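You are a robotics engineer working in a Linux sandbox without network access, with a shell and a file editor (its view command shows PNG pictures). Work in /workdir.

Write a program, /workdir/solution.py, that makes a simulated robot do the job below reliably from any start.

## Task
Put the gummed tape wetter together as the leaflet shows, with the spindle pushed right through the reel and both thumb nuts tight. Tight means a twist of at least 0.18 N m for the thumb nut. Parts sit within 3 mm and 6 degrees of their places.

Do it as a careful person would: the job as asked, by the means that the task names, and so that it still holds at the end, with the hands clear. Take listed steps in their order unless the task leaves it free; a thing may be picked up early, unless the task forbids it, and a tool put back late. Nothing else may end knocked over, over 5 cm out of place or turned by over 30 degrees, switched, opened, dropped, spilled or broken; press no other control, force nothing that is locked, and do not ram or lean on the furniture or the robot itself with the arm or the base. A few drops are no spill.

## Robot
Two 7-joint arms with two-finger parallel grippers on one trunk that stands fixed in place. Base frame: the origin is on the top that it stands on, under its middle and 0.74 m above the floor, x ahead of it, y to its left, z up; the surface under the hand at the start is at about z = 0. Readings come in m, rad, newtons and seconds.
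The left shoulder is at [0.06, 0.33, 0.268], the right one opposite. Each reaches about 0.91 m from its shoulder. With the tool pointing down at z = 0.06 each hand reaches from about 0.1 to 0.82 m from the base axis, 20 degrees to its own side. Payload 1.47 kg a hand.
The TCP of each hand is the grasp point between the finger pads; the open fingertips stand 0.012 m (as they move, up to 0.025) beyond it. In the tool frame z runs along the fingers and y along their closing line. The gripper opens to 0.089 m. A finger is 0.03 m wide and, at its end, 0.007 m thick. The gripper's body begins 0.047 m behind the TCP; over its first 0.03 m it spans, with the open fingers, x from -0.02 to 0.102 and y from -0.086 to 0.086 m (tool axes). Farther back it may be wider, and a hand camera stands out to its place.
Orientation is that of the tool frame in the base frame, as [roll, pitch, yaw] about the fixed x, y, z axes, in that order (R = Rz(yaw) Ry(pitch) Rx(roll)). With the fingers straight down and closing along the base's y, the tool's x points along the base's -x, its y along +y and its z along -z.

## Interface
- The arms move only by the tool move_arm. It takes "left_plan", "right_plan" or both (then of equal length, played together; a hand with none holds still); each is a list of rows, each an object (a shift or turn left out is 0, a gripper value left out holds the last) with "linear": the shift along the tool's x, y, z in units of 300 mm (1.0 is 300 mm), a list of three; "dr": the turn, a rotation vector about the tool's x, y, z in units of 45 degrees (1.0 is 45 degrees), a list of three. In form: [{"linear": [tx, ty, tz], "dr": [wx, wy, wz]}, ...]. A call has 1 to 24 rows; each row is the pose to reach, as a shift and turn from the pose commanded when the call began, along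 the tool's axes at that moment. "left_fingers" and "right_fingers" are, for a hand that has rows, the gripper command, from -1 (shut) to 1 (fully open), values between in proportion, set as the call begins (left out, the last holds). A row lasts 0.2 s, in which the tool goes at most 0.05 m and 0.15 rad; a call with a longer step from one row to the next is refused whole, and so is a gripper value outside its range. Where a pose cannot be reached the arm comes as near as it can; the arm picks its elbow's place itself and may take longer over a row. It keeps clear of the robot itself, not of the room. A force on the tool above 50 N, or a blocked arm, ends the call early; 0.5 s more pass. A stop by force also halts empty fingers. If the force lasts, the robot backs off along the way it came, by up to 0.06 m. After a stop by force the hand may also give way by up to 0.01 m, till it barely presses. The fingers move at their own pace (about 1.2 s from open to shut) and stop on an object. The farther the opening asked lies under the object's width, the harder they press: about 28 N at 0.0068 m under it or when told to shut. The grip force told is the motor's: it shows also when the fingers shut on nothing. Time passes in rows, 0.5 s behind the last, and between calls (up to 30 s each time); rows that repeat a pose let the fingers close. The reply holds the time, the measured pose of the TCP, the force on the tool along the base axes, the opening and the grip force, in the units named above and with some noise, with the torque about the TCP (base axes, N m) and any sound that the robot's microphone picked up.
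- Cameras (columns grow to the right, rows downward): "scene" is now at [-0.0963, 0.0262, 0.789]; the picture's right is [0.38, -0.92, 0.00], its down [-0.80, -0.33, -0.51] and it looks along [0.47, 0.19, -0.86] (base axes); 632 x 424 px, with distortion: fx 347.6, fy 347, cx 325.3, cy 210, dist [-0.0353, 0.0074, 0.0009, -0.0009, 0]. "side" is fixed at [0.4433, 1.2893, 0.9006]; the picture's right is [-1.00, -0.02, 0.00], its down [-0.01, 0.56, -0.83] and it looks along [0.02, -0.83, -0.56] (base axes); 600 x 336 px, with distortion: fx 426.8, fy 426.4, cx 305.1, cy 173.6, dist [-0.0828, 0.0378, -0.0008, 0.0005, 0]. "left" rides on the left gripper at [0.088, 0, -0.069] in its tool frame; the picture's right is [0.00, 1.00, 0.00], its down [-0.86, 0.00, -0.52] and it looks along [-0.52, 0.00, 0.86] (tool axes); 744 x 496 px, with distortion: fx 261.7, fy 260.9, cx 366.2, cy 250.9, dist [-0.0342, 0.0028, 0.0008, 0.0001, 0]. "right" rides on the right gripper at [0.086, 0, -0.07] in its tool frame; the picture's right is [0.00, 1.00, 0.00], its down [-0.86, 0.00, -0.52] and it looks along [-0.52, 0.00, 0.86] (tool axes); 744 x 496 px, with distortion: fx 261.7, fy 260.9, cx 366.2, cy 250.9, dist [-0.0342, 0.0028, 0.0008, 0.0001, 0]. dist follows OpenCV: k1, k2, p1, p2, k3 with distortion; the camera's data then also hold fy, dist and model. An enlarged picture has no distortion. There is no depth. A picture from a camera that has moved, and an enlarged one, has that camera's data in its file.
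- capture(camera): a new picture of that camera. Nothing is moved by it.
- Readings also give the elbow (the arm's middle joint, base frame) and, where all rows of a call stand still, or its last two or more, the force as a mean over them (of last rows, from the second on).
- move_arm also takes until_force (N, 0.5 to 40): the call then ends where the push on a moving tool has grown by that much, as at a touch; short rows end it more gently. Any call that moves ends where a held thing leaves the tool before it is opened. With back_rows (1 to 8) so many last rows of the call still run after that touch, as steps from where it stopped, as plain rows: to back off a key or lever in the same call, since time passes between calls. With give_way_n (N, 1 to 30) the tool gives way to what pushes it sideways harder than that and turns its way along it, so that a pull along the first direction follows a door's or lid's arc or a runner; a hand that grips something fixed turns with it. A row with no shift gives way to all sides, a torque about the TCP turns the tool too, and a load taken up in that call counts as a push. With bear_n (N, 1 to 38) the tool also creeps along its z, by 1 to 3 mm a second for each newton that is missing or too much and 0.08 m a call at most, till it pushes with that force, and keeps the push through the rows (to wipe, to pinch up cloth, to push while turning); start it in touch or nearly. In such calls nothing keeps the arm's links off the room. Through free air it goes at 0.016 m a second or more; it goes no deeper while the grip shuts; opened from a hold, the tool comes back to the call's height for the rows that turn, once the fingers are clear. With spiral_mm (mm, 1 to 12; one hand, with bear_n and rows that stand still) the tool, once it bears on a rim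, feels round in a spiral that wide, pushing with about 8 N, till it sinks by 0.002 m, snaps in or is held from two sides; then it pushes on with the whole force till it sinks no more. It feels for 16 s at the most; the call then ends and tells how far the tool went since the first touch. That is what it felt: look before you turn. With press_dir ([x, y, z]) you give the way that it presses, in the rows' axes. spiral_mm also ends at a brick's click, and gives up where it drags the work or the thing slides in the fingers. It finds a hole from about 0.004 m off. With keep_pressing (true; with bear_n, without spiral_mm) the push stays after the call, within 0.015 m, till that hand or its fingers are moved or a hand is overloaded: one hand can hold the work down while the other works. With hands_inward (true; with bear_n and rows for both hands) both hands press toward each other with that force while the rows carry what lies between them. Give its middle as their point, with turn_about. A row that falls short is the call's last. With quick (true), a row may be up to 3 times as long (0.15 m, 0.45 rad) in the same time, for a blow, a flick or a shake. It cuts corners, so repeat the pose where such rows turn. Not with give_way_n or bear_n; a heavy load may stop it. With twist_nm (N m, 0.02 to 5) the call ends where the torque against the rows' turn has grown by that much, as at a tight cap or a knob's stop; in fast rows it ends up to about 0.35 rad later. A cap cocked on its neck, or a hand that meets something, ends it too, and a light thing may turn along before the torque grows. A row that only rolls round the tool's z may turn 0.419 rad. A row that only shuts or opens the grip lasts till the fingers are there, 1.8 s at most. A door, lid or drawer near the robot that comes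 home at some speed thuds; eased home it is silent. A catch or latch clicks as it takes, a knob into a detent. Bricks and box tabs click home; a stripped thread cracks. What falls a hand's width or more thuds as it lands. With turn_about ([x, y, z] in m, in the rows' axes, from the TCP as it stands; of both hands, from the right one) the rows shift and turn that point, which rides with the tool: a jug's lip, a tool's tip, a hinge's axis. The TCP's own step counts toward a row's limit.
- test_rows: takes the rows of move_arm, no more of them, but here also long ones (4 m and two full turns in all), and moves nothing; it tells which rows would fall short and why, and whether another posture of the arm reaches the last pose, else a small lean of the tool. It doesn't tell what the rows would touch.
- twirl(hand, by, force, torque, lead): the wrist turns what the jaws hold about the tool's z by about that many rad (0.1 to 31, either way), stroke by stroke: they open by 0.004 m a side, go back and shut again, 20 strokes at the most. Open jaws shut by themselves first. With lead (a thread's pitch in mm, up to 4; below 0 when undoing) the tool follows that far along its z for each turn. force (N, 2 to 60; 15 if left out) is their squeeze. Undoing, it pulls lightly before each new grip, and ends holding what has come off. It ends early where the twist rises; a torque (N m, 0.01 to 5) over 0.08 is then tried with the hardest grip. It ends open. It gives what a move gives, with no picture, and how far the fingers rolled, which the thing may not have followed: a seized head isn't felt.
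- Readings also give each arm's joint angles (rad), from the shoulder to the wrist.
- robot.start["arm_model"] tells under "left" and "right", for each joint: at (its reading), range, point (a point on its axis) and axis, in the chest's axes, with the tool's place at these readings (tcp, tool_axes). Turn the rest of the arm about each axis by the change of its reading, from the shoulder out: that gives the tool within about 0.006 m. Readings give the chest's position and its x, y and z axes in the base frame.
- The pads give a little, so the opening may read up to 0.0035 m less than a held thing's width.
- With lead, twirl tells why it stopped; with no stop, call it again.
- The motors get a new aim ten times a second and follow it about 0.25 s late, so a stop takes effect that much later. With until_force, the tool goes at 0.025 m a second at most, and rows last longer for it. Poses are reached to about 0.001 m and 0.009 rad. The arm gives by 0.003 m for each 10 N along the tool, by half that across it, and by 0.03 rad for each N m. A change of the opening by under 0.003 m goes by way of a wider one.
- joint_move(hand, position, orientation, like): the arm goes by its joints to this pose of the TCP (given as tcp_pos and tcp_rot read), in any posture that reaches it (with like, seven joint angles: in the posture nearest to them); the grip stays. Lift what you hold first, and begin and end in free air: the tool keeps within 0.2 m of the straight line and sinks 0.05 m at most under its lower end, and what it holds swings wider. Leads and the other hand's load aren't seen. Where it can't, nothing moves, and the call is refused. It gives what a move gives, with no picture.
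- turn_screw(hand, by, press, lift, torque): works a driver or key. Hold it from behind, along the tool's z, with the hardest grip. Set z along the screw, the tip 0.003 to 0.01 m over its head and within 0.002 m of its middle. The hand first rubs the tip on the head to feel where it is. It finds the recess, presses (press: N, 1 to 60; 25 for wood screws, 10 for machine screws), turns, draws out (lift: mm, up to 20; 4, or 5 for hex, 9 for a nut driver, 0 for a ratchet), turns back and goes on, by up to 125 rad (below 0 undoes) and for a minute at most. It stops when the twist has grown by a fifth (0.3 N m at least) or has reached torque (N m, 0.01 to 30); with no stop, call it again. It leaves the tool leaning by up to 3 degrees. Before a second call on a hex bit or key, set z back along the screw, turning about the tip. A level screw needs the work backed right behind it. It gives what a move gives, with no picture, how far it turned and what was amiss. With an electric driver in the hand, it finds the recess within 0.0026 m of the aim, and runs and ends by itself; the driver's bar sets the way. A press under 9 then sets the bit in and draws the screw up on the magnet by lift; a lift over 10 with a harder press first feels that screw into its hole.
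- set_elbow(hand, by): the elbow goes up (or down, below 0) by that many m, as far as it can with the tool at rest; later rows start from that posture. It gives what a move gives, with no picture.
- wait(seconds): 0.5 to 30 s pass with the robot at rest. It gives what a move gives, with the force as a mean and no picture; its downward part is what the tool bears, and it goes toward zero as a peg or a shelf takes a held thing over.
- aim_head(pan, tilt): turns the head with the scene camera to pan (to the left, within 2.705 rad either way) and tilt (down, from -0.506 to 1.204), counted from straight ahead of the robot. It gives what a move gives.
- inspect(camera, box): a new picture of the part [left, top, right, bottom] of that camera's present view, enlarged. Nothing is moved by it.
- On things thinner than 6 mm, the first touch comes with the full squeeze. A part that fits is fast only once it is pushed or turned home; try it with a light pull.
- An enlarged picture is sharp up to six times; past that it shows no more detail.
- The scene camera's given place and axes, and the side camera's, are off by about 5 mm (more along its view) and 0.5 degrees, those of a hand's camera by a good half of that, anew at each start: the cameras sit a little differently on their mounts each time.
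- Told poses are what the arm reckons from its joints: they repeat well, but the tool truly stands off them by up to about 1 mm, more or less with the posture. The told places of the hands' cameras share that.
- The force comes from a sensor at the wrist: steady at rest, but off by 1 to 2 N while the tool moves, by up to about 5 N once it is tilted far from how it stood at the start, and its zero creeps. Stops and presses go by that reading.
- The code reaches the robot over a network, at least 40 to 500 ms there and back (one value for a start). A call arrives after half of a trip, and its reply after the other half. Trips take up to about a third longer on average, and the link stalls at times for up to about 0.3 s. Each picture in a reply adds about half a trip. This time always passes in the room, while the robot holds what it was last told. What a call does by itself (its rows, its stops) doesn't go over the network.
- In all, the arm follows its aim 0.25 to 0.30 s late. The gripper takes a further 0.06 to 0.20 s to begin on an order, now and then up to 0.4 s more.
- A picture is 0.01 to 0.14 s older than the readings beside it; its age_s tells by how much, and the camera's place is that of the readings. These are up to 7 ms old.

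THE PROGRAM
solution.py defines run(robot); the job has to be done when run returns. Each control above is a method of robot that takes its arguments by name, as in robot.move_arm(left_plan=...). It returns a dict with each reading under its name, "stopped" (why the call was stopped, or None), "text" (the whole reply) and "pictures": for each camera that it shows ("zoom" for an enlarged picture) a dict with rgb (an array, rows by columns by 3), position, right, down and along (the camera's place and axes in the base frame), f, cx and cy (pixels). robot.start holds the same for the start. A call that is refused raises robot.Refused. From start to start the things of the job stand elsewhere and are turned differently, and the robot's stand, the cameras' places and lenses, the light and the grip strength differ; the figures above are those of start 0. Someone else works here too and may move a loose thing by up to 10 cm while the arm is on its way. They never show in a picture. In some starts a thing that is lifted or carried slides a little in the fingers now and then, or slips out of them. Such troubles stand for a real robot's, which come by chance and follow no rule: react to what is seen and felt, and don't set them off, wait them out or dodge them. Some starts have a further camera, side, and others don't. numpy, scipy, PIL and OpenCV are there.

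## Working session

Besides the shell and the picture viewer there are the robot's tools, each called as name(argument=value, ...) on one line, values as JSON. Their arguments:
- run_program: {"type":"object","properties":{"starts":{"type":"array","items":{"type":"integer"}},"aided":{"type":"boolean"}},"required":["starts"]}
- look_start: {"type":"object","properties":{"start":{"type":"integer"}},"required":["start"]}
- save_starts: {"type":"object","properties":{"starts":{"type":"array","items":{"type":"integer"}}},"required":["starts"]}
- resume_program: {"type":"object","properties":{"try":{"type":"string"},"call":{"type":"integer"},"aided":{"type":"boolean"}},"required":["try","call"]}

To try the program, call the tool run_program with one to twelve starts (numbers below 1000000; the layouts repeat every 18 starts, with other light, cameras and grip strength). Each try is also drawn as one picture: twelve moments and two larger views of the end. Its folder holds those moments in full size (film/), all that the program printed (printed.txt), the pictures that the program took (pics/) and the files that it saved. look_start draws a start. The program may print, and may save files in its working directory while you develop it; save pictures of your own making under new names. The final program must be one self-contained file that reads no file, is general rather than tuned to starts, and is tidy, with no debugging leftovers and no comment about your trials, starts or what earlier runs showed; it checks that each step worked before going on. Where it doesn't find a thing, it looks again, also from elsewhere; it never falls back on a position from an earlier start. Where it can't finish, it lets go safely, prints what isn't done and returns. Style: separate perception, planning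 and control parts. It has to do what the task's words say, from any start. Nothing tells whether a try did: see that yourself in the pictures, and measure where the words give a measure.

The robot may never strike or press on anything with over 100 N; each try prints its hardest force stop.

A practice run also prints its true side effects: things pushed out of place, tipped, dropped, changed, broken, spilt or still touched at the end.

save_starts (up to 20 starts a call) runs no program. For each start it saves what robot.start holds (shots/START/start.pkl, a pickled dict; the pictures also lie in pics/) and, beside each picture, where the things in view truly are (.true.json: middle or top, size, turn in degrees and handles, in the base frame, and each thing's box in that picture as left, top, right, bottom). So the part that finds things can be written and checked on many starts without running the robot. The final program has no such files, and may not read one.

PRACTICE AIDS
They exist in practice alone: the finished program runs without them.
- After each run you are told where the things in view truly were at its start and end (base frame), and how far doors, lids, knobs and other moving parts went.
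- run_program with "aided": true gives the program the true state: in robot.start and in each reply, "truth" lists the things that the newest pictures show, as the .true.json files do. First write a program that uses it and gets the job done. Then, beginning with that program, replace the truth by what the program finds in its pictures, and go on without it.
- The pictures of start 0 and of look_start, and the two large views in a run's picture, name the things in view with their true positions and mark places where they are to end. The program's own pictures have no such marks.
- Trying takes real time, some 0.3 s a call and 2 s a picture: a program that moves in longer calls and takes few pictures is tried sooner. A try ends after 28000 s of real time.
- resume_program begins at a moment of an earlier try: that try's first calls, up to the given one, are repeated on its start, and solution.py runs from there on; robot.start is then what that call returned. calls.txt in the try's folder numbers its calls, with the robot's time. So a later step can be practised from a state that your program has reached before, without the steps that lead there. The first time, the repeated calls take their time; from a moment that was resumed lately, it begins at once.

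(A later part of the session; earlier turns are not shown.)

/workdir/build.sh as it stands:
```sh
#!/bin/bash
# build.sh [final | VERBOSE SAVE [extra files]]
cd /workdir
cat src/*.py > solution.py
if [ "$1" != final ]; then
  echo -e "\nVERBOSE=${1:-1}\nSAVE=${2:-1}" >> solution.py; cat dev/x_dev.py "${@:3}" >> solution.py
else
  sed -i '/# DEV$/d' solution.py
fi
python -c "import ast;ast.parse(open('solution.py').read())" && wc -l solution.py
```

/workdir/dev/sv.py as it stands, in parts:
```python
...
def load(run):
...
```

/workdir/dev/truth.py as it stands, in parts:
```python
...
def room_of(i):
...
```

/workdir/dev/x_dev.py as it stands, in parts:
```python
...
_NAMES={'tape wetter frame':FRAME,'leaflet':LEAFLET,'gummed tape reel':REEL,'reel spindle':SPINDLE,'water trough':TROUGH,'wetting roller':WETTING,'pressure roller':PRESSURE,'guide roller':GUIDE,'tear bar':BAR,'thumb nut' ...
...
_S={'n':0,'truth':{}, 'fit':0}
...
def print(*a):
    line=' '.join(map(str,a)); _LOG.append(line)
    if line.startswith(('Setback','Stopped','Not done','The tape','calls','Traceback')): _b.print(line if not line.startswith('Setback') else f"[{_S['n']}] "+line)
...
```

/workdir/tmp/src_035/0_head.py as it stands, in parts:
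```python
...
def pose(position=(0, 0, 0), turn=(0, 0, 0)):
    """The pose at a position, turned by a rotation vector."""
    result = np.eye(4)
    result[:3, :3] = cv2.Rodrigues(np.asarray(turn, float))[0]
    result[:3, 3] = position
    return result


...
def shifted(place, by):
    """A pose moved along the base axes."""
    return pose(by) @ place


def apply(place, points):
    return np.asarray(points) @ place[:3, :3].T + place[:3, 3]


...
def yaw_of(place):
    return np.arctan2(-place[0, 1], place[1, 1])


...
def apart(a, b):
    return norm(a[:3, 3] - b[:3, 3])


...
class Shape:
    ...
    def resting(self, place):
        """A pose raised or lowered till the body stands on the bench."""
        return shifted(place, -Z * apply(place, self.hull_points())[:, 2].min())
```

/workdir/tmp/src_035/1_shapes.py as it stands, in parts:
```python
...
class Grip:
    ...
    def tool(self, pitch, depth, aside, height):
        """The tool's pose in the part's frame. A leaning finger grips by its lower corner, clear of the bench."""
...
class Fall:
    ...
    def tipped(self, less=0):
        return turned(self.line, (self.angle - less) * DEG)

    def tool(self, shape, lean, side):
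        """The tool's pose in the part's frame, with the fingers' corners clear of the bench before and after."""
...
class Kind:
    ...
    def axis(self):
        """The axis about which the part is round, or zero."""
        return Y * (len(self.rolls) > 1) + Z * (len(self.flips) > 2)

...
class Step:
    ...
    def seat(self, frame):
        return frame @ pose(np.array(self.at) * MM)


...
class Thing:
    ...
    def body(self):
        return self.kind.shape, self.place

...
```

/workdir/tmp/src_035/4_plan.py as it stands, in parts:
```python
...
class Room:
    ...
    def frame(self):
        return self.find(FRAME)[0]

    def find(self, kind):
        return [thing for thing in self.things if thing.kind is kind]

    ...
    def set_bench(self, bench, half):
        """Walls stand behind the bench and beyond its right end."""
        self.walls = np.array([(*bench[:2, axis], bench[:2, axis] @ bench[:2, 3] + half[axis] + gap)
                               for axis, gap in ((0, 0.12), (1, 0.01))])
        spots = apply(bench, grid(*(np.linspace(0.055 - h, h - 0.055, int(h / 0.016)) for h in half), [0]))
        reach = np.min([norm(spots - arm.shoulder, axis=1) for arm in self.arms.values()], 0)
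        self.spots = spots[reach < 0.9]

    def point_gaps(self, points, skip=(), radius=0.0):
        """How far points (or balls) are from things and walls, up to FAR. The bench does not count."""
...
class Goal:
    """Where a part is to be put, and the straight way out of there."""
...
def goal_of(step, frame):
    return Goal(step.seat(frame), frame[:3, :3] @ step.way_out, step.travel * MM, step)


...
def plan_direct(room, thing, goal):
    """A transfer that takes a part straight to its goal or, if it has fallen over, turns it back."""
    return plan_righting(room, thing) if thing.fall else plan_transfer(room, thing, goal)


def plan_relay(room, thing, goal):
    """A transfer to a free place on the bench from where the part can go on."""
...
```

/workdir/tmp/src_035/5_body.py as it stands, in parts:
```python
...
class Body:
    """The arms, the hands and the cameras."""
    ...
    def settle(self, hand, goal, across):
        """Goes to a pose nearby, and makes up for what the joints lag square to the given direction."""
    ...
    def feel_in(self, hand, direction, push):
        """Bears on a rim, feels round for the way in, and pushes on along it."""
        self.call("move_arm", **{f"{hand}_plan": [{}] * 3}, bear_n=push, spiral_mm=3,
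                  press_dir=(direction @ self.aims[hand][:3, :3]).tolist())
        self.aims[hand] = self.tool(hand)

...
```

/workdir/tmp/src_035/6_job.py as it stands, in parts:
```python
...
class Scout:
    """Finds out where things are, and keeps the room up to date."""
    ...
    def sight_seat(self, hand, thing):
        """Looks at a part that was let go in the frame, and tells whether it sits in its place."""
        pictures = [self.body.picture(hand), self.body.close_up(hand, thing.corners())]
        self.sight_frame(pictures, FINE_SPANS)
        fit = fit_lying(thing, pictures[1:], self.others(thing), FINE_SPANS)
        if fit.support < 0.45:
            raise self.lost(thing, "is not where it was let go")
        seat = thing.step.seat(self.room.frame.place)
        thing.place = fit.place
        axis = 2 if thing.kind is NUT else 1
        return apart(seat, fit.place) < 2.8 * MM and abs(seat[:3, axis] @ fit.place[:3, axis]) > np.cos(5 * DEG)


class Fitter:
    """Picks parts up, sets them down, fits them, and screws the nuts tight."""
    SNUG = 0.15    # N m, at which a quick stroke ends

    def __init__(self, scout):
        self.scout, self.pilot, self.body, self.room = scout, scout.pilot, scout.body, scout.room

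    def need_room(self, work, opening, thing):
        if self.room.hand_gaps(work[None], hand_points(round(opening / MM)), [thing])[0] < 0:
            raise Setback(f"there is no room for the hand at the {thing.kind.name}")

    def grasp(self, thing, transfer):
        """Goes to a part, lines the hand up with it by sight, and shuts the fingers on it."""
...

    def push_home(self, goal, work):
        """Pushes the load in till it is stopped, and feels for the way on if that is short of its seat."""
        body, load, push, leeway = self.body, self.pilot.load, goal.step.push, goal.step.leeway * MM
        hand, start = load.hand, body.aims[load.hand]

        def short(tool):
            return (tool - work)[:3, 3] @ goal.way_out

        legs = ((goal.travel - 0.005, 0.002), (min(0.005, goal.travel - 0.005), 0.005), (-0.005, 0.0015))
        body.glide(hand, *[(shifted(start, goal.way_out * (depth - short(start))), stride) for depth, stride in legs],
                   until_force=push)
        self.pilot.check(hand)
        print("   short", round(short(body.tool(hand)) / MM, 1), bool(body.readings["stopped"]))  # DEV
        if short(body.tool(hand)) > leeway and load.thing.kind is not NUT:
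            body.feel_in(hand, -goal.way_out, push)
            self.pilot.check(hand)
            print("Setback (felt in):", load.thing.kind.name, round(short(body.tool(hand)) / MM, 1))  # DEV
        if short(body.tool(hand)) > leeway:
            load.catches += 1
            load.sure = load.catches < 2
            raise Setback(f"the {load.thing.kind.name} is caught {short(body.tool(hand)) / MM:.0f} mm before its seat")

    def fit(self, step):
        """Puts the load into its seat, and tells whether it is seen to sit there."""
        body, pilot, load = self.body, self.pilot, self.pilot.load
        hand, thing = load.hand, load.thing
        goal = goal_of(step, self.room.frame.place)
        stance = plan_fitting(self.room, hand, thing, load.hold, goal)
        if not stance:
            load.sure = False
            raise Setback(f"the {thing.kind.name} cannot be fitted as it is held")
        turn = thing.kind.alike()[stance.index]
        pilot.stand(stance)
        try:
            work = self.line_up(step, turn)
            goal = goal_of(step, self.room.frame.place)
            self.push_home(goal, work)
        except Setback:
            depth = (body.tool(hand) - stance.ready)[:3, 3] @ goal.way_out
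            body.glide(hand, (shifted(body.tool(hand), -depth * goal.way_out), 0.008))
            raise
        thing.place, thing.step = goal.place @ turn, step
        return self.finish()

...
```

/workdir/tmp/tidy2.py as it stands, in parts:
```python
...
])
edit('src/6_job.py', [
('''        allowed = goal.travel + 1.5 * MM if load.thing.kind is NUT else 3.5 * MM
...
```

```bash
cd /workdir; ./build.sh final; cmp solution.py tmp/solution_035.py && echo restored; sed -n 365,387p solution.py; sed -n 663,689p solution.py; cat dev/e_probe.py; echo ------; cat dev/e_spindle.py | head -60; grep -l "plan_righting\|plan_relay\|plan_direct" dev/*.py
```

```text
2313 solution.py
restored


@dataclass(frozen=True, eq=False)
class Kind:
    """A kind of thing and, for a part, the ways to hold it."""
    name: str
    shape: Shape
    rest: float = 0.0            # height of its origin as it lies on the bench
    grips: tuple = ()            # the first is for fitting it, the others for getting it out of a tight spot
    flips: tuple = (0, 180)      # turns about the upright that leave it the same
    rolls: tuple = (0,)          # turns about its axis that are worth trying
    falls: tuple = ()

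    @property
    def axis(self):
        """The axis about which the part is round, or zero."""
        return Y * (len(self.rolls) > 1) + Z * (len(self.flips) > 2)

    def alike(self, fallen=False):
        """The turns that leave the part the same."""
        rolls = range(0, 360, 30) if fallen and self.axis[1] else self.rolls
        return np.array([turned(Z, flip * DEG) @ turned(Y, roll * DEG) for flip in self.flips for roll in rolls])



def clearly_better(fit, other):
    return other if other.support > fit.support + 0.07 else fit


def fit_resting(thing, pictures, others, spans):
    """Fits a thing that lies at about the height and the lean noted for it."""
    kind, upright = thing.kind, abs(thing.place[2, :3]) > 0.75
    lean = {REEL: 0.03, SPINDLE: 0.05}.get(kind, 0.01 if kind.grips else 0.003)
    slack = np.r_[np.where(upright, 0.0007, 0.008), np.where(upright, 0.1, lean) * (1 - kind.axis)]
    return fit_edges(kind.shape, thing.place, pictures, slack, spans, others)


def fit_askew(thing, pictures, others, spans):
    """Fits a part that may lie higher, lower or more aslant than noted."""
    slack = np.r_[0.007, 0.007, 0.007, 0.15 * (1 - thing.kind.axis)]
    return fit_edges(thing.kind.shape, thing.place, pictures, slack, spans, others)


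def fit_lying(thing, pictures, others, spans):
    """Fits a thing that is not held: as resting, or else as lying askew."""
    fit = fit_resting(thing, pictures, others, spans)
    if thing.kind.grips and fit.support < 0.8:
        return clearly_better(fit, fit_askew(thing, pictures, others, WIDE_SPANS))
    return fit


def run(robot):
    import builtins, pickle
    body=Body(robot); room=Room(body.arms); out=[]
    room.things=[Thing(LEAFLET,pose((0.662,-0.022,0),Z*-92*DEG))]; room.floor=0.12
    pilot=Pilot(body,room)
    def go(hand,q):
        r=pilot.route(hand,q,True)
        if not r: return False
        try: pilot.follow(hand,r); return True
        except Setback as e: builtins.print('go',e); return False
    def attempt(hand,q):
        try: s=body.swing(hand,q)
        except Setback: return False
        if s: builtins.print('stopped',s)
        return abs(body.posture(hand)-q).max()<0.12
    def probe(tag,hand,toolf,swivel=0.0):
        arm=body.arms[hand]; ts=np.linspace(0,1,33); qs,ok=arm.reach(np.array([toolf(t) for t in ts]),swivel)
        n=np.argmin(np.r_[ok&(abs(qs-qs[0])[:,6]<2),False])
        if n<4 or not go(hand,qs[0]): return
        lo,hi=0,n
        while hi-lo>1:
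            mid=(lo+hi)//2
            if attempt(hand,qs[mid]): lo=mid
            else:
                hi=mid
                if abs(body.posture(hand)-qs[lo]).max()>0.12: attempt(hand,qs[lo])
        out.append(dict(tag=tag,hand=hand,ok=qs[lo],bad=qs[hi] if hi<n else None,other=body.posture(other_hand(hand)),w=body.opening(hand)))
        attempt(hand,qs[0])
    R=body.arms['right']; L=body.arms['left']
    go('right',R.reach(R.downward([(-1.3,0.35,0.35,0)]))[0][0])
    body.fingers('left',0.03)
    for az,z,cam in product((0,60),(0.16,0.27,0.4),(0,90,180)):
        probe(('pole',az,z,cam),'left',lambda t:pose((-0.2*(z-0.1),0,z),Z*az*DEG)@pose((0.27-0.25*t,0,0),Z*cam*DEG)@DOWN)
    for z,cam,sw,tilt in [(z,c,s,t) for z in (0.15,0.25) for c in (0,90,180) for s,t in ((0,0),(0.7,0),(-0.7,0),(1.4,0),(0,20),(0,-20))]:
        probe(('own',z,cam,sw,tilt),'left',lambda t:pose((0.06,0.33,z),Z*60*DEG)@pose((0.36-0.3*t,0,0),Y*tilt*DEG)@turned(Z,cam*DEG)@DOWN,sw)
    for z,cam in product((0.15,0.27),(0,90,180)):
        probe(('ocol',z,cam),'left',lambda t:pose((0.06,-0.33,z),Z*55*DEG)@pose((0.3-0.25*t,0,0),Z*cam*DEG)@DOWN)
    go('left',L.reach(L.downward([(0,0.35,0.35,0)]))[0][0])
    go('right',R.reach(R.downward([(0.6,0.4,0.3,0)]))[0][0]); c=body.tool('right')[:3,3]
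    for z,cam,az in product((0.2,0.3,0.42),(0,180),(90,130)):
        probe(('oth',z,cam,az),'left',lambda t:pose((c[0],c[1],z),Z*az*DEG)@pose((0.33-0.28*t,0,0),Z*cam*DEG)@DOWN)
    pickle.dump(out,open('probe.pkl','wb')); builtins.print(len(out))
------

def run(robot):
    _S.update(n=0,truth={},fit=0,stock=0); _LOG.clear()
    r=_Spy(robot); body=Body(r); room=Room(body.arms)
    frame=pose((0.443,0.183,0),Z*-135*DEG)
    hand='left'
    body.glide(hand,(shifted(body.tool(hand),0.12*Z),0.03))
    body.picture(hand)
    for i,(x,y,z,turn) in enumerate([(-0.11+0.088,-0.016,0.14,0),(-0.11+0.088,0.016,0.14,0),(-0.11-0.088,-0.016,0.14,180)]):
        # camera at tool x +0.088 -> with DOWN tool x = -frame x
        tool=frame@pose((x+ (0.03 if turn==0 else -0.03),y,z+0.02),Z*turn*DEG)@DOWN
        post,ok=body.arms[hand].reach(tool[None])
        print(ok)
        if not ok[0]: continue
        body.swing(hand,post[0],tool)
        p=body.picture(hand)
        cv2.imwrite(f'w{i}.png',p.rgb[:,:,::-1])
        p=body.close_up(hand,apply(frame,grid((-0.125,-0.095),(-0.03,0.03),(0.065,0.095))))
        cv2.imwrite(f'z{i}.png',p.rgb[:,:,::-1])
    open('log.txt','w').write('\n'.join(_LOG)+'\n')
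dev/t19.py
dev/t2.py
```

```bash
cd /workdir; for d in runs/030_* runs/026_*; do awk -v d=$d '/^== /{ if (k=="trough"||k=="tear") print d,k,last; k=$2; last=""} /\] fit[0-9]+ frame/{last=""} /\] fit[0-9]+ (trough|tear)/{s=$0; sub(/.*sup/,"sup",s); sub(/len.* d /,"",s); last=last" || "s}' $d/log.txt; done | cut -c6-200; sed -n 1,60p dev/t19.py
```

```text
030_start66 trough  || sup 0.94 [-0.6  0.2  0.6] [0.  0.  0.1]
030_start66 tear  || sup 0.96 [ 0.3 -0.4 -0.3] [ 0.4  0.  -0.1]
030_start68 trough  || sup 0.95 [-0.9  0.7  0.5] [ 0.2 -0.  -0. ]
030_start68 tear  || sup 0.97 [ 0.8 -0.1 -1. ] [-0.4 -0.  -0.2] || sup 0.97 [ 0.2 -0.  -0.5] [ 0.2 -0.  -0. ]
030_start68 tear  || sup 0.95 [-0.5 -0.4 -0.7] [ 0.2 -0.  -0.1]
030_start69 trough  || sup 0.90 [-0.8 -0.1  0.2] [-0.2  0.  -0.6]
030_start69 tear  || sup 0.95 [-0.3 -0.4 -1. ] [ 0.2 -0.  -0.1]
030_start71 trough  || sup 0.95 [-0.7 -0.8  0.6] [ 0.1  0.  -0.4]
030_start71 tear  || sup 0.95 [ 0.3  0.9 -1.5] [0.5 0.  0.1] || sup 0.17 [-1.2  1.5  0.1] [-0.1 -0.  -1.3] || sup 0.18 [ 6.8 -2.  -2.3] [-1.5 -0.9  9.9]
030_start71 tear  || sup 0.97 [-0.4 -0.5 -0.5] [-0.  0. -0.]
030_start72 trough  || sup 0.94 [ 0.6 -0.2  0.2] [-0.2 -0.  -0. ]
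030_start72 tear  || sup 0.94 [ 0.4 -0.1 -0.9] [ 0.1 -0.1  0.1]
030_start73 trough  || sup 0.91 [0.3 0.1 0.6] [-0.1  0.  -0. ]
030_start73 tear  || sup 0.99 [-0.6 -0.7  0.1] [-0.2  0.  -0.2]
030_start74 trough  || sup 0.94 [-0.9  0.8  0.3] [-0.1 -0.1  0.1]
030_start74 tear  || sup 0.99 [-0.5 -0.4 -0.4] [-0.1  0.   0.1]
030_start75 trough  || sup 0.93 [-0.4 -0.1  0.3] [ 0.  -0.   0.8]
030_start75 tear  || sup 0.93 [-0.5  0.3 -1.1] [ 0.4 -0.  -0.2]
030_start76 trough  || sup 0.94 [0.7 2.6 0.7] [ 0.3 -0.  -0.6] || sup 0.93 [-0.3 -0.3  0.1] [ 0.3 -0.1  0.1]
030_start76 trough  || sup 0.95 [ 0.3 -1.   0.7] [ 0.1  0.  -0.1]
030_start76 tear  || sup 0.96 [-0.2 -0.3 -0.7] [ 0.1 -0.1  0.1]
030_start77 trough  || sup 0.93 [-0.1  0.4  0.3] [-0.2 -0.  -0.1]
030_start77 tear  || sup 0.99 [1.1 0.6 0.3] [0.2 0.  0.3] || sup 0.99 [ 0.3 -0.   0.3] [ 0.1 -0.   0. ]
030_start77 tear  || sup 0.96 [-0.7 -0.3 -0.8] [ 0.3 -0.  -0. ]
030_start79 trough  || sup 0.94 [ 0.6 -0.1  0.3] [ 0.1 -0.  -0.2]
030_start79 tear  || sup 0.97 [ 0.2 -0.1 -0.5] [ 0.2 -0.  -0.1]
030_start80 trough  || sup 0.91 [-1.5 -0.1  0.5] [-0.5  0.   0. ] || sup 0.06 [-0.4  0.9 -0. ] [ 0.  -0.   2.3] || sup 0.17 [11.  -8.6  9.5] [ 7.9 -0.1 -7.2]
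030_start80 trough  || sup 0.96 [-0.2 -0.5  0.4] [-0.1  0.  -0.5]
030_start80 tear  || sup 0.97 [ 0.5  0.1 -0.7] [0. 0. 0.]
026_start54 trough  || sup 0.94 [-0.5 -0.7  0.4] [ 0.1 -0.  -0.1]
026_start54 tear  || sup 0.96 [-0.9  0.8 -0.9] [-0.  -0.  -0.1] || sup 0.98 [-0.1  0.2 -0.1] [0.3 0.  0. ]
026_start54 tear  || sup 0.96 [ 0.1  0.3 -0.7] [ 0.1  0.  -0. ] || sup 0.98 [ 0.2  0.  -0.2] [ 0.3 -0.   0. ]
026_start54 tear  || sup 0.95 [-0.5 -0.3 -0.8] [ 0.1 -0.   0.1]
026_start56 trough  || sup 0.93 [-0.7 -0.3  0.4] [-0.2 -0.  -0.2]
026_start56 tear  || sup 0.99 [ 0.2 -0.3 -0.3] [-0.  -0.  -0.1]
026_start58 trough  || sup 0.91 [-1.4  0.9 -0.4] [ 0.1 -0.   0.1] || sup 0.91 [ 0.  -0.2  0.1] [ 0.2  0.  -0.1]
026_start58 trough  || sup 0.93 [-0.6 -0.4  0. ] [-0.3 -0.  -0. ]
026_start58 tear  || sup 0.96 [-0.2  0.1 -0.4] [ 0.  -0.  -0.3]
026_start59 trough  || sup 0.95 [0.6 0.8 0.2] [-0.2 -0.   0.1]
026_start59 tear  || sup 0.98 [-0.3  0.4 -0. ] [0.2 0.  0.2] || sup 0.97 [ 0.1 -0.2 -0.2] [ 0.2  0.  -0. ]
026_start59 tear  || sup 0.94 [ 0.2 -0.1 -0.9] [0.2 0.  1. ]
026_start61 trough  || sup 0.93 [-0.9 -0.6  0.5] [-0.   0.   0.1]
026_start61 tear  || sup 0.96 [ 0.6 -0.2 -0.6] [0.3 0.  0. ]
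026_start63 trough  || sup 0.91 [ 0.4 -0.1  0.9] [ 0.2  0.  -0. ]
026_start63 tear  || sup 0.91 [-0.8  0.1 -1.1] [-0.   0.   0.1]
026_start64 trough  || sup 0.92 [ 0.1 -0.5  0.3] [-0.2 -0.   0.1]
026_start64 tear  || sup 0.95 [ 0.7 -0.  -0.7] [ 0.1  0.  -0.1]
026_start65 trough  || sup 0.95 [0.5 0.8 0.5] [ 0.3  0.  -0.1]
026_start65 tear  || sup 0.92 [ 0.3 -0.  -0.9] [ 0.2 -0.  -0.1]
026_start67 trough  || sup 0.92 [-0.5  0.5  0.3] [-0.   0.   0.3]
026_start67 tear  || sup 0.95 [-0.3 -0.2 -0.7] [ 0.3 -0.  -0.1]
026_start70 trough  || sup 0.94 [-0.1 -0.2  0.3] [0.1 0.  0.1]
026_start70 tear  || sup 0.95 [ 0.5 -0.2 -0.5] [-0.3  0.   0.1] || sup 0.05 [ 0.2  0.2 -0. ] [ 0.  -0.   3.7] || sup 0.11 [-11.2  -1.6   6.5] [-11.   -0.9   0.5]
026_start70 tear  || sup 0.94 [ 0.6  0.2 -0.9] [ 0.2  0.  -0. ]
026_start78 trough  || sup 0.91 [1.9 0.  0.7] [ 0.1 -0.  -0.3] || sup 0.93 [0.1 0.1 0.3] [ 0.1  0.  -0. ]
026_start78 trough  || sup 0.94 [ 0.3 -0.3  0.1] [-0.3 -0.   0.3]
026_start78 tear  || sup 0.97 [1.7 0.3 1. ] [0.3 0.  0.4] || sup 0.97 [-0.3 -0.1  0.9] [-0.1 -0.  -0. ]
026_start78 tear  || sup 0.97 [ 0.4  0.1 -0.9] [0.2 0.  0.2]
from truth import *
B=pickle.load(open('benches.pkl','rb'))
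for n in map(int,sys.argv[1:]):
  room=room_of(n); room.set_bench(*B[n])
  for kind in (NUT,TROUGH,REEL):
    thing=room.find(kind)[0]; p0=thing.place
    for fall in kind.falls:
      for yaw in (0,100,200)[:1 if kind is REEL else 3]:
        at=p0
        if kind is REEL: at=next(free_goals(room,thing)).place
        thing.place=pose((*at[:2,3],0),Z*yaw*DEG)@kind.shape.resting(fall.tipped()); thing.fall=fall
        t=time.time(); tr=plan_direct(room,thing,None); how='direct'
        if not tr: tr=plan_relay(room,thing,None); how='relay'
        print(n,kind.name,fall.angle,fall.grips[0].width,yaw,how,round(time.time()-t,1),tr and (tr.pick.hand,round(tr.cost,1),[round(np.degrees(np.arccos(-s.work[2,2]))) for s in (tr.pick,tr.put)],tr.goal.place[2,:3].round(1).tolist(),(apply(tr.hold.tool,Z*finger_reach(tr.hold.width))/MM).round(1).tolist()))
    thing.place=p0; thing.fall=None
```

```bash
cd /workdir; python - <<'E'
p='src/6_job.py'; s=open(p).read()
i=s.index("    def push_home"); print(s[i:s.index("    def fit(self, step)")])
old='''        axis = 2 if thing.kind is NUT else 1
        return apart(seat, fit.place) < 2.8 * MM and abs(seat[:3, axis] @ fit.place[:3, axis]) > np.cos(5 * DEG)
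'''
new='''        cosines = abs(np.diag(seat[:3, :3].T @ fit.place[:3, :3]))
        squareness = cosines @ thing.kind.axis if thing.kind.axis.any() else cosines.min()
        return apart(seat, fit.place) < 2.8 * MM and squareness > np.cos(5 * DEG)
'''
assert old in s; s=s.replace(old,new)
old='''    SNUG = 0.15    # N m, at which a quick stroke ends
'''
new='''    SNUG = 0.15       # N m, at which a quick stroke ends
    SLIDE = 6 * MM    # how much lower than it seems a part may hang in the fingers
'''
assert old in s; s=s.replace(old,new)
old='''        """Pushes the load in till it is stopped, and feels for the way on if that is short of its seat."""
'''
new='''        """Pushes the load in till it is stopped, and feels for the way on if that is short of its seat.

        A part that goes no further so near its seat may well be home, which the look afterwards will tell.
        """
'''
assert old in s; s=s.replace(old,new)
old='''            body.feel_in(hand, -goal.way_out, push)
'''
new=old+'''            leeway += self.SLIDE
'''
assert old in s; s=s.replace(old,new)
open(p,'w').write(s)
E
cd dev; sed -n 1,30p lib.py; sed -n 1,40p truth.py; python -c "
import pickle;print(sorted(pickle.load(open('benches.pkl','rb'))))"; nproc
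```

```text
    def push_home(self, goal, work):
        """Pushes the load in till it is stopped, and feels for the way on if that is short of its seat."""
        body, load, push, leeway = self.body, self.pilot.load, goal.step.push, goal.step.leeway * MM
        hand, start = load.hand, body.aims[load.hand]

        def short(tool):
            return (tool - work)[:3, 3] @ goal.way_out

        legs = ((goal.travel - 0.005, 0.002), (min(0.005, goal.travel - 0.005), 0.005), (-0.005, 0.0015))
        body.glide(hand, *[(shifted(start, goal.way_out * (depth - short(start))), stride) for depth, stride in legs],
                   until_force=push)
        self.pilot.check(hand)
        print("   short", round(short(body.tool(hand)) / MM, 1), bool(body.readings["stopped"]))  # DEV
        if short(body.tool(hand)) > leeway and load.thing.kind is not NUT:
            body.feel_in(hand, -goal.way_out, push)
            self.pilot.check(hand)
            print("Setback (felt in):", load.thing.kind.name, round(short(body.tool(hand)) / MM, 1))  # DEV
        if short(body.tool(hand)) > leeway:
            load.catches += 1
            load.sure = load.catches < 2
            raise Setback(f"the {load.thing.kind.name} is caught {short(body.tool(hand)) / MM:.0f} mm before its seat")


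"""dev: load the sources as one module namespace, plus drawing helpers"""
import glob,json,os,sys,pickle,time
_here=os.path.dirname(os.path.abspath(__file__))
exec(compile(''.join(open(f).read() for f in sorted(glob.glob(_here+'/../src/*.py'))),'all_src','exec'))
def rawpic(path):
    path=path[:-4] if path.endswith('.png') else path
    c=json.load(open(path+'.json')); c['rgb']=cv2.imread(path+'.png')[:,:,::-1].copy(); return c
def draw(pic,items,others=(),gamma=.75):
    im=(255*(pic.rgb[:,:,::-1]/255.)**gamma).astype(np.uint8).copy()
    for (shape,place),col in zip(items,[(0,255,0),(255,0,255),(0,255,255),(255,255,0)]*9):
        P,_=visible_edges(shape,place,pic,others,max(.7e-3,4*norm(place[:3,3]-pic.eye)/pic.focal[0]))
        for u in pic.project(apply(place,P))[0]: cv2.circle(im,(int(u[0]*16),int(u[1]*16)),14,col,-1,cv2.LINE_AA,4)
    return im
def sheet(ims,path,cols=3,w=620):
    h=int(w*2/3); ims=[cv2.resize(i,(w,h),interpolation=cv2.INTER_AREA) for i in ims]
    cols=min(cols,len(ims))
    while len(ims)%cols: ims.append(ims[0]*0)
    cv2.imwrite(path,np.vstack([np.hstack(ims[i:i+cols]) for i in range(0,len(ims),cols)]))
from lib import *
np.set_printoptions(precision=3,suppress=True,linewidth=170)
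NAMES={'tape wetter frame':FRAME,'leaflet':LEAFLET,'gummed tape reel':REEL,'reel spindle':SPINDLE,'water trough':TROUGH,'wetting roller':WETTING,'pressure roller':PRESSURE,'guide roller':GUIDE,'tear bar':BAR,'thumb nut':NUT,'reel holder':HOLDER,'roller rack':RACK,'taped trimmings bundle':BUNDLE}
def layout(i):
    th={}
    for f in sorted(glob.glob(f'/workdir/shots/{i}/pics/*.true.json')):
        for t in json.load(open(f))['things']: th[(t['name'],tuple(t['centre']))]=t
    return list(th.values())
def truth_place(t):
    k=NAMES.get(t['name']); c=list(t['centre'])
    if k is None or not k.grips: c[2]=0
    p=pose(c,Z*t['yaw']*DEG)
    if k is SPINDLE and c[2]>0.014: p=p@turned(X,t['tilt']*DEG)
    return p
def start_of(i): return pickle.load(open(f'/workdir/shots/{i}/start.pkl','rb'))
def room_of(i):
    s=start_of(i); room=Room({h:Arm(s['arm_model'][h],pose(s['chest position'])) for h in HANDS})
    for t in layout(i):
        if t['name'] in NAMES: room.things.append(Thing(NAMES[t['name']],truth_place(t)))
    L=room.find(LEAFLET)[0].place; room.walls=np.array([[*L[:2,1],L[:2,1]@L[:2,3]+.12]])
    if not room.find(HOLDER): room.things.append(Thing(HOLDER,room.find(REEL)[0].place@pose((.025,0,-.068))))
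    g=grid(np.arange(0,.8,.02),np.arange(-.6,.6,.02),[0]); l=apply(inv(L),g)
    room.spots=g[(l[:,1]<0)&(l[:,1]>-.5)&(abs(l[:,0])<.45)]
    return room
[0, 1, 2, 3, 4, 5, 6, 7, 8, 9, 10, 11, 12, 13, 15, 17]
2
```

```bash
cd /workdir/dev; cat > t28.py <<'E'
from truth import *
import lib
B=pickle.load(open('benches.pkl','rb'))
W=float(sys.argv[1])
def free_goals2(room, thing, lie=None):
    spots, near = room.spots, thing.place[:3, 3]
    if lie is None:
        lie = pose(Z * thing.kind.rest, Z * yaw_of(thing.place))
        turns = (0,) if thing.kind is NUT else (0, 90, -90, 180)[:4 // len(thing.kind.flips)]
    else:
        turns = range(0, 360, 60)
    gaps = np.min([room.point_gaps(spots + (0, 0, z), [thing], 0.03) for z in (0.01, 0.08)], 0)
    off_columns = np.min([norm(spots[:, :2] - arm.shoulder[:2], axis=1) for arm in room.arms.values()], 0)
    merit = 8 * gaps + 4 * np.minimum(off_columns, 0.3) + 4 * np.minimum(norm(spots, axis=1), 0.22) \
        + W*np.minimum(inset(spots),0.16) - norm(spots[:, :2] - near[:2], axis=1)
    merit[(gaps < 0.015) | (spots[:, 0] < 0.05)] = -np.inf
    while merit.max() > -np.inf:
        spot = spots[merit.argmax()]
        merit[norm(spots - spot, axis=1) < 0.06] = -np.inf
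        for turn in turns:
            yield Goal(pose(spot, Z * turn * DEG) @ lie, Z, 0.02, lie=lie if len(turns) > 4 else None)
lib.free_goals=free_goals2
res=[]
for n in map(int,sys.argv[2:]):
  room=room_of(n); room.set_bench(*B[n]); bench,half=B[n]
  def inset(p): return (np.array(half)-abs(apply(inv(bench),np.atleast_2d(p))[:,:2])).min(1)
  rng=np.random.default_rng(n)
  thing=room.find(NUT)[0]
  room.things=[t for t in room.things if not t.kind.grips or t is thing]
  F=room.frame.place
  cand=room.spots[(norm(room.spots-apply(F,np.array([.1,0,0])),axis=1)<.22)&(room.point_gaps(room.spots+(0,0,.01),[thing])>.035)]
  for fall in NUT.falls:
      for k in range(2):
        at=cand[rng.integers(len(cand))]
        thing.place=pose(at,Z*rng.uniform(0,6.3))@NUT.shape.resting(fall.tipped()); thing.fall=fall
        t=time.time(); tr=plan_direct(room,thing,None); how='direct'
        if not tr: tr=plan_relay(room,thing,None); how='relay'
        if tr: res.append((inset(tr.goal.place[:3,3])[0],norm(tr.goal.place[:3,3]-at),tr.cost))
        print(n,fall.angle,how,round(time.time()-t,1),tr and (tr.pick.hand,np.round(res[-1],3)),flush=True)
r=np.array(res); print('W',W,len(r),'inset',np.percentile(r[:,0],[0,10,25,50]),'dist',np.percentile(r[:,1],[50,90,100]),'cost',r[:,2].mean())
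E
export OMP_NUM_THREADS=1 OPENBLAS_NUM_THREADS=1; (timeout 500 python t28.py 0 0 1 2 3 4 5 6 7 8 9 > ../tmp/w0.txt 2>&1 &  timeout 500 python t28.py 4 0 1 2 3 4 5 6 7 8 9 > ../tmp/w4.txt 2>&1; wait); paste ../tmp/w0.txt ../tmp/w4.txt | expand -t 75
```

```text
0 90 relay 27.2 ('left', array([ 0.172,  0.063, 52.607]))                  0 90 relay 27.2 ('left', array([ 0.172,  0.063, 52.607]))
0 90 relay 3.4 ('left', array([ 0.406,  0.06 , 29.089]))                   0 90 relay 3.5 ('left', array([ 0.406,  0.06 , 29.089]))
0 180 direct 1.1 ('right', array([ 0.406,  0.019, 21.093]))                0 180 direct 1.1 ('right', array([ 0.406,  0.019, 21.093]))
0 180 direct 1.1 ('right', array([ 0.406,  0.019, 21.12 ]))                0 180 direct 1.1 ('right', array([ 0.406,  0.019, 21.12 ]))
1 90 direct 3.1 ('left', array([ 0.262,  0.193, 39.442]))                  1 90 direct 3.1 ('left', array([ 0.262,  0.193, 39.442]))
1 90 direct 1.2 ('left', array([ 0.144,  0.213, 30.63 ]))                  1 90 direct 1.2 ('left', array([ 0.173,  0.215, 30.517]))
1 180 direct 4.2 ('left', array([ 0.291,  0.317, 26.768]))                 1 180 direct 4.1 ('left', array([ 0.291,  0.317, 26.768]))
1 180 direct 3.8 ('left', array([ 0.262,  0.369, 29.324]))                 1 180 direct 3.7 ('left', array([ 0.262,  0.369, 29.324]))
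2 90 relay 5.8 ('left', array([ 0.113,  0.185, 30.285]))                   2 90 relay 7.2 ('left', array([ 0.258,  0.032, 49.384]))
2 90 relay 3.7 ('right', array([ 0.403,  0.109, 37.576]))                  2 90 relay 3.7 ('right', array([ 0.403,  0.109, 37.576]))
2 180 direct 1.3 ('left', array([ 0.113,  0.064, 23.014]))                 2 180 direct 1.3 ('left', array([ 0.113,  0.064, 23.014]))
2 180 direct 1.1 ('right', array([ 0.403,  0.046, 23.241]))                2 180 direct 1.1 ('right', array([ 0.403,  0.046, 23.241]))
3 90 relay 5.8 ('right', array([ 0.288,  0.108, 35.177]))                  3 90 relay 5.8 ('right', array([ 0.288,  0.108, 35.177]))
3 90 direct 3.2 ('right', array([ 0.259,  0.253, 36.871]))                 3 90 direct 3.2 ('right', array([ 0.259,  0.253, 36.871]))
3 180 direct 2.6 ('right', array([ 0.172,  0.152, 24.68 ]))                3 180 direct 2.5 ('right', array([ 0.172,  0.152, 24.68 ]))
3 180 direct 1.3 ('right', array([ 0.23 ,  0.064, 22.706]))                3 180 direct 1.3 ('right', array([ 0.23 ,  0.064, 22.706]))
4 90 direct 1.1 ('right', array([ 0.318,  0.031, 29.142]))                 4 90 direct 1.1 ('right', array([ 0.318,  0.031, 29.142]))
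4 90 relay 6.4 ('right', array([ 0.27 ,  0.154, 35.936]))                  4 90 relay 6.3 ('right', array([ 0.27 ,  0.154, 35.936]))
4 180 direct 1.3 ('right', array([ 0.27 ,  0.155, 25.683]))                4 180 direct 1.3 ('right', array([ 0.27 ,  0.155, 25.683]))
4 180 direct 2.0 ('left', array([ 0.347,  0.137, 28.808]))                 4 180 direct 2.0 ('left', array([ 0.347,  0.137, 28.808]))
5 90 relay 7.6 ('right', array([ 0.294,  0.086, 53.319]))                  5 90 relay 7.6 ('right', array([ 0.294,  0.086, 53.319]))
5 90 direct 4.3 ('right', array([ 0.264,  0.136, 32.135]))                 5 90 direct 4.4 ('right', array([ 0.264,  0.136, 32.135]))
5 180 direct 1.3 ('right', array([ 0.294,  0.035, 22.503]))                5 180 direct 1.4 ('right', array([ 0.294,  0.035, 22.503]))
5 180 direct 1.1 ('left', array([ 0.354,  0.019, 21.421]))                 5 180 direct 1.1 ('left', array([ 0.354,  0.019, 21.421]))
6 90 direct 2.1 ('left', array([ 0.287,  0.062, 28.033]))                  6 90 direct 2.1 ('left', array([ 0.287,  0.062, 28.033]))
6 90 direct 1.8 ('left', array([ 0.287,  0.032, 25.564]))                  6 90 direct 1.9 ('left', array([ 0.287,  0.032, 25.564]))
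6 180 direct 1.4 ('right', array([ 0.287,  0.061, 24.085]))                6 180 direct 1.4 ('right', array([ 0.287,  0.061, 24.085]))
6 180 direct 1.6 ('right', array([ 0.287,  0.093, 22.987]))                6 180 direct 1.6 ('right', array([ 0.287,  0.093, 22.987]))
7 90 direct 1.1 ('left', array([ 0.35 ,  0.094, 22.599]))                  7 90 direct 1.1 ('left', array([ 0.35 ,  0.094, 22.599]))
7 90 direct 1.2 ('left', array([ 0.35 ,  0.133, 24.848]))                  7 90 direct 1.1 ('left', array([ 0.35 ,  0.133, 24.848]))
7 180 direct 1.4 ('left', array([ 0.232,  0.036, 23.803]))                 7 180 direct 1.4 ('left', array([ 0.232,  0.036, 23.803]))
7 180 relay 5.6 ('left', array([ 0.291,  0.247, 31.538]))                  7 180 relay 5.7 ('left', array([ 0.291,  0.247, 31.538]))
8 90 relay 5.8 ('right', array([ 0.232,  0.013, 34.824]))                  8 90 relay 5.7 ('right', array([ 0.232,  0.013, 34.824]))
8 90 direct 2.1 ('left', array([ 0.379,  0.032, 26.781]))                  8 90 direct 2.1 ('left', array([ 0.379,  0.032, 26.781]))
8 180 direct 1.3 ('right', array([ 0.291,  0.046, 23.933]))                8 180 direct 1.3 ('right', array([ 0.291,  0.046, 23.933]))
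8 180 direct 2.9 ('right', array([ 0.379,  0.087, 24.385]))                8 180 direct 2.9 ('right', array([ 0.379,  0.087, 24.385]))
9 90 relay 10.1 ('left', array([ 0.35 ,  0.257, 34.478]))                  9 90 relay 10.1 ('left', array([ 0.35 ,  0.257, 34.478]))
9 90 direct 1.0 ('right', array([ 0.291,  0.182, 24.171]))                 9 90 direct 1.0 ('right', array([ 0.291,  0.182, 24.171]))
9 180 relay 6.3 ('left', array([ 0.291,  0.068, 33.86 ]))                  9 180 relay 6.4 ('left', array([ 0.291,  0.068, 33.86 ]))
9 180 direct 1.4 ('left', array([ 0.291,  0.046, 24.548]))                 9 180 direct 1.4 ('left', array([ 0.291,  0.046, 24.548]))
W 0.0 40 inset [0.113 0.172 0.262 0.291] dist [0.087 0.248 0.369] cost 29.075188468108273                                                             W 4.0 40 inset [0.113 0.224 0.262 0.291] dist [0.077 0.248 0.369] cost 29.54984114681032
```

```bash
cd /workdir; cat > dev/e_rib.py <<'E'

STEPS=STEPS[2:4]
_line_up=Fitter.line_up; _feel=Body.feel_in; _seat=Scout.sight_seat
def _lu(s,step,turn):
    work=_line_up(s,step,turn); _S['lu']=_S.get('lu',0)+1
    if _S['lu']==1:
        load=s.pilot.load; goal=goal_of(step,s.room.frame.place)
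        s.pilot.settle(load.hand,shifted(s.body.tool(load.hand),s.room.frame.place[:3,0]*(0.0035 if s.room.frame.place[1,3]>0 else -0.0022)),Z)
    return work
def _fi(s,*a):
    if _S['lu']>1 or s.tool(a[0])[2,3]>0.08: _feel(s,*a)
def _ss(s,hand,thing):
    r=_seat(s,hand,thing)
    print('Setback (seat)',thing.kind.name,r,thing.place[:3,3].round(4),[(x['centre'],x['yaw'],x.get('tilt')) for x in _S.get('last',[]) if _NAMES.get(x['name']) is thing.kind])
    return r
Fitter.line_up=_lu; Body.feel_in=_fi; Scout.sight_seat=_ss
E
./build.sh 1 1 dev/e_rib.py
```

```text
2443 solution.py
```

run_program(starts=[97,93], aided=true)

```text
start 97: the program ran to its end; ended at 300 s after 157 calls; force stops 0; side effects: none; picture: runs/037_start97/film.png
truly, at the start (base frame, m): tape wetter frame middle [0.4, 0.202, 0.048], turned -135.0 degrees; gummed tape reel middle [0.58, 0.559, 0.068], turned -110.0 degrees; reel spindle middle [0.419, 0.62, 0.013], turned -50.0 degrees; water trough middle [0.346, 0.324, 0.011], turned 43.0 degrees; wetting roller middle [0.429, 0.082, 0.02], turned 87.0 degrees; guide roller middle [0.149, -0.023, 0.031], turned -146.0 degrees; pressure roller middle [0.14, 0.201, 0.012], turned 91.0 degrees; guide roller middle [0.054, -0.088, 0.031], turned -146.0 degrees; tear bar middle [0.182, 0.274, 0.005], turned 16.0 degrees; thumb nut middle [0.246, 0.223, 0.008], turned 172.0 degrees; thumb nut middle [0.224, 0.083, 0.008], turned -27.0 degrees; reel holder middle [0.571, 0.534, 0.02], turned -110.0 degrees; leaflet middle [0.611, 0.03, 0.133], turned -136.0 degrees; roller rack middle [0.131, -0.035, 0.018], turned -146.0 degrees
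truly, at the end (base frame, m): tape wetter frame middle [0.4, 0.202, 0.048], turned -135.0 degrees; gummed tape reel middle [0.58, 0.559, 0.068], turned -110.0 degrees; reel spindle middle [0.419, 0.62, 0.013], turned -50.0 degrees; water trough middle [0.371, 0.173, 0.023], turned -135.0 degrees; wetting roller middle [0.371, 0.173, 0.042], turned 45.0 degrees; guide roller middle [0.149, -0.023, 0.031], turned -146.0 degrees; pressure roller middle [0.14, 0.201, 0.012], turned 91.0 degrees; guide roller middle [0.054, -0.088, 0.031], turned -146.0 degrees; tear bar middle [0.182, 0.274, 0.005], turned 16.0 degrees; thumb nut middle [0.246, 0.223, 0.008], turned 172.0 degrees; thumb nut middle [0.224, 0.083, 0.008], turned -27.0 degrees; leaflet middle [0.611, 0.03, 0.133], turned -136.0 degrees; reel holder middle [0.571, 0.534, 0.02], turned -110.0 degrees
[73] Setback (felt in): trough 7.3
[77] Setback (seat) trough False [0.367 0.172 0.024] [([0.369, 0.171, 0.026], -135.0, 7)]
[89] Setback: the trough cannot be fitted as it is held.
[94] Setback: the trough has to be found again.
[131] Setback (seat) trough True [0.37  0.172 0.024] [([0.371, 0.173, 0.023], -135.0, 0)]
[156] Setback (seat) wetting roller True [0.371 0.174 0.042] [([0.371, 0.173, 0.042], 45.0, 11)]
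The tape wetter is together, and both thumb nuts are tight.
calls 157 cpu 46

start 93: the program ran to its end; ended at 177 s after 94 calls; force stops 0; side effects: none; picture: runs/037_start93/film.png
truly, at the start (base frame, m): tape wetter frame middle [0.317, -0.174, 0.048], turned -48.0 degrees; gummed tape reel middle [0.147, 0.115, 0.068], turned -33.0 degrees; reel spindle middle [0.061, -0.085, 0.013], turned -74.0 degrees; water trough middle [0.38, -0.057, 0.011], turned 32.0 degrees; wetting roller middle [0.685, -0.602, 0.02], turned -142.0 degrees; guide roller middle [0.559, -0.421, 0.031], turned -70.0 degrees; pressure roller middle [0.746, -0.425, 0.012], turned 98.0 degrees; guide roller middle [0.599, -0.529, 0.031], turned -70.0 degrees; tear bar middle [0.197, -0.211, 0.005], turned 30.0 degrees; thumb nut middle [0.334, -0.372, 0.008], turned 78.0 degrees; thumb nut middle [0.326, -0.448, 0.008], turned 30.0 degrees; leaflet middle [0.556, 0.023, 0.133], turned -47.0 degrees; roller rack middle [0.567, -0.441, 0.018], turned -70.0 degrees; reel holder middle [0.169, 0.101, 0.02], turned -33.0 degrees
truly, at the end (base frame, m): tape wetter frame middle [0.317, -0.174, 0.048], turned -48.0 degrees; gummed tape reel middle [0.147, 0.115, 0.068], turned -33.0 degrees; reel spindle middle [0.061, -0.085, 0.013], turned -74.0 degrees; water trough middle [0.342, -0.201, 0.026], turned -48.0 degrees; wetting roller middle [0.343, -0.204, 0.043], turned -48.0 degrees; guide roller middle [0.559, -0.421, 0.031], turned -70.0 degrees; pressure roller middle [0.746, -0.425, 0.012], turned 98.0 degrees; guide roller middle [0.599, -0.529, 0.031], turned -70.0 degrees; tear bar middle [0.197, -0.211, 0.005], turned 30.0 degrees; thumb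 nut middle [0.334, -0.372, 0.008], turned 78.0 degrees; thumb nut middle [0.326, -0.448, 0.008], turned 30.0 degrees; leaflet middle [0.556, 0.023, 0.133], turned -47.0 degrees; reel holder middle [0.169, 0.101, 0.02], turned -33.0 degrees
[66] Setback (felt in): trough 6.3
[70] Setback (seat) trough True [ 0.344 -0.201  0.024] [([0.342, -0.202, 0.026], -48.0, 6)]
[93] Setback (seat) wetting roller True [ 0.344 -0.205  0.043] [([0.343, -0.204, 0.043], -48.0, 5)]
The tape wetter is together, and both thumb nuts are tight.
calls 94 cpu 31
```

```bash
cd /workdir; grep -n "fit[0-9]* trough\|Setback\|short" runs/037_start93/log.txt | cut -c1-200; echo; grep -n "fit[0-9]* trough\|Setback\|short" runs/037_start97/log.txt | cut -c1-200; ls runs/037_start93 | grep fit | tr '\n' ' '
```

```text
27:  [49] fit3 trough sup 0.87 len 0.427 at [ 0.38  -0.057  0.012] d [-0.4  0.   0. ] [-0.2 -0.2 -0.1]
29:  [51] fit4 trough sup 0.88 len 0.426 at [ 0.38  -0.057  0.012] d [-0.1  0.1  0. ] [-0.3 -0.1 -0.1]
35:  [58] fit5 trough sup 0.94 len 0.356 at [ 0.345 -0.204  0.132] d [-0.7  0.2 -0.3] [ 0.2  0.  -0. ]
38:  [61] fit7 trough sup 0.94 len 0.356 at [ 0.344 -0.204  0.104] d [ 0.4 -0.   0.1] [-0.1  0.   0. ]
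45:   short 6.3 True
46:Setback (felt in): trough 6.3
50:  [70] fit10 trough sup 0.84 len 0.144 at [ 0.344 -0.201  0.024] d [-2.2  1.6  0.4] [-0.   0.1 -2.7]
51:Setback (seat) trough True [ 0.344 -0.201  0.024] [([0.342, -0.202, 0.026], -48.0, 6)]
74:   short 2.3 True
79:Setback (seat) wetting roller True [ 0.344 -0.205  0.043] [([0.343, -0.204, 0.043], -48.0, 5)]

31:  [52] fit3 trough sup 0.91 len 0.425 at [0.347 0.324 0.012] d [ 0.5 -0.3 -0.1] [ 1.2 -0.2 -0.3]
35:  [56] fit4 trough sup 0.91 len 0.425 at [0.346 0.324 0.012] d [-0.1 -0.   0.1] [ 0.1 -0.1  0.1]
41:  [63] fit5 trough sup 0.80 len 0.354 at [0.371 0.172 0.133] d [-0.2  0.5  0.6] [ 0.  -0.1  0.1]
42:  [63] fit6 trough sup 0.81 len 0.355 at [0.371 0.172 0.134] d [-0.2  0.2  1. ] [-0.1 -0.1  0.1]
43:  [63] fit7 trough sup 0.81 len 0.355 at [0.371 0.172 0.134] d [-0.2  0.2  1. ] [-0.1 -0.1  0.1]
48:  [68] fit9 trough sup 0.84 len 0.356 at [0.371 0.172 0.104] d [-0.3 -0.2  0.2] [-0.1  0.  -0. ]
49:  [68] fit10 trough sup 0.84 len 0.355 at [0.371 0.172 0.104] d [-0.2 -0.4  0.4] [-0.3  0.   0. ]
50:  [68] fit11 trough sup 0.84 len 0.356 at [0.371 0.172 0.104] d [-0.2 -0.4  0.4] [-0.3  0.   0. ]
57:   short 7.3 True
58:Setback (felt in): trough 7.3
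62:  [77] fit14 trough sup 0.83 len 0.143 at [0.367 0.172 0.024] d [-3.3  1.6  0.7] [ 0.2  0.2 -2.8]
63:Setback (seat) trough False [0.367 0.172 0.024] [([0.369, 0.171, 0.026], -135.0, 7)]
68:  [81] fit15 trough sup 0.73 len 0.131 at [0.368 0.173 0.025] d [2.1 0.3 0.5] [0.2 0.  2.9]
69:  [81] fit16 trough sup 0.94 len 0.171 at [0.37  0.171 0.028] d [ 1.6 -2.7  4. ] [-4.4  6.2  3.5]
73:  [85] fit17 trough sup 0.93 len 0.138 at [0.37  0.171 0.028] d [ 0.1 -0.4  0.4] [ 0.4  0.  -0.1]
78:Setback: the trough cannot be fitted as it is held.
84:Setback: the trough has to be found again.
102:  [114] fit18 trough sup 0.91 len 0.427 at [ 0.294 -0.094  0.012] d [-2.5  0.9  0.7] [-0.5  0.  -0.1]
104:  [116] fit19 trough sup 0.93 len 0.426 at [ 0.294 -0.094  0.012] d [ 0.2  0.1 -0.1] [-0.2  0.   0.1]
109:  [122] fit20 trough sup 0.82 len 0.355 at [0.37  0.172 0.133] d [-0.2 -0.2  0.3] [ 0.7 -0.1  0.1]
110:  [122] fit21 trough sup 0.82 len 0.355 at [0.37  0.172 0.133] d [-0.2 -0.3  0.4] [ 0.7 -0.1  0.1]
111:  [122] fit22 trough sup 0.82 len 0.355 at [0.37  0.172 0.133] d [-0.2 -0.3  0.4] [ 0.6 -0.1  0.1]
114:  [125] fit24 trough sup 0.82 len 0.355 at [0.37  0.173 0.105] d [-0.   0.3  0.5] [ 0. -0. -0.]
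115:  [125] fit25 trough sup 0.82 len 0.355 at [0.37  0.173 0.105] d [0.  0.2 0.6] [-0.1 -0.   0. ]
116:  [125] fit26 trough sup 0.82 len 0.355 at [0.37  0.173 0.105] d [0.  0.2 0.6] [-0.1 -0.   0. ]
120:   short 1.6 True
124:  [131] fit29 trough sup 0.95 len 0.184 at [0.37  0.172 0.024] d [-0.5 -0.5  0.4] [ 0.1 -0.   0.2]
125:Setback (seat) trough True [0.37  0.172 0.024] [([0.371, 0.173, 0.023], -135.0, 0)]
148:   short 1.2 True
153:Setback (seat) wetting roller True [0.371 0.174 0.042] [([0.371, 0.173, 0.042], 45.0, 11)]
fit001.jpg fit002.jpg fit003.jpg fit004.jpg fit005.jpg fit006.jpg fit007.jpg fit008.jpg fit009.jpg fit010.jpg fit011.jpg fit012.jpg fit013.jpg fit014.jpg fit015.jpg fit016.jpg fit017.jpg fit018.jpg fit019.jpg fit020.jpg 
```

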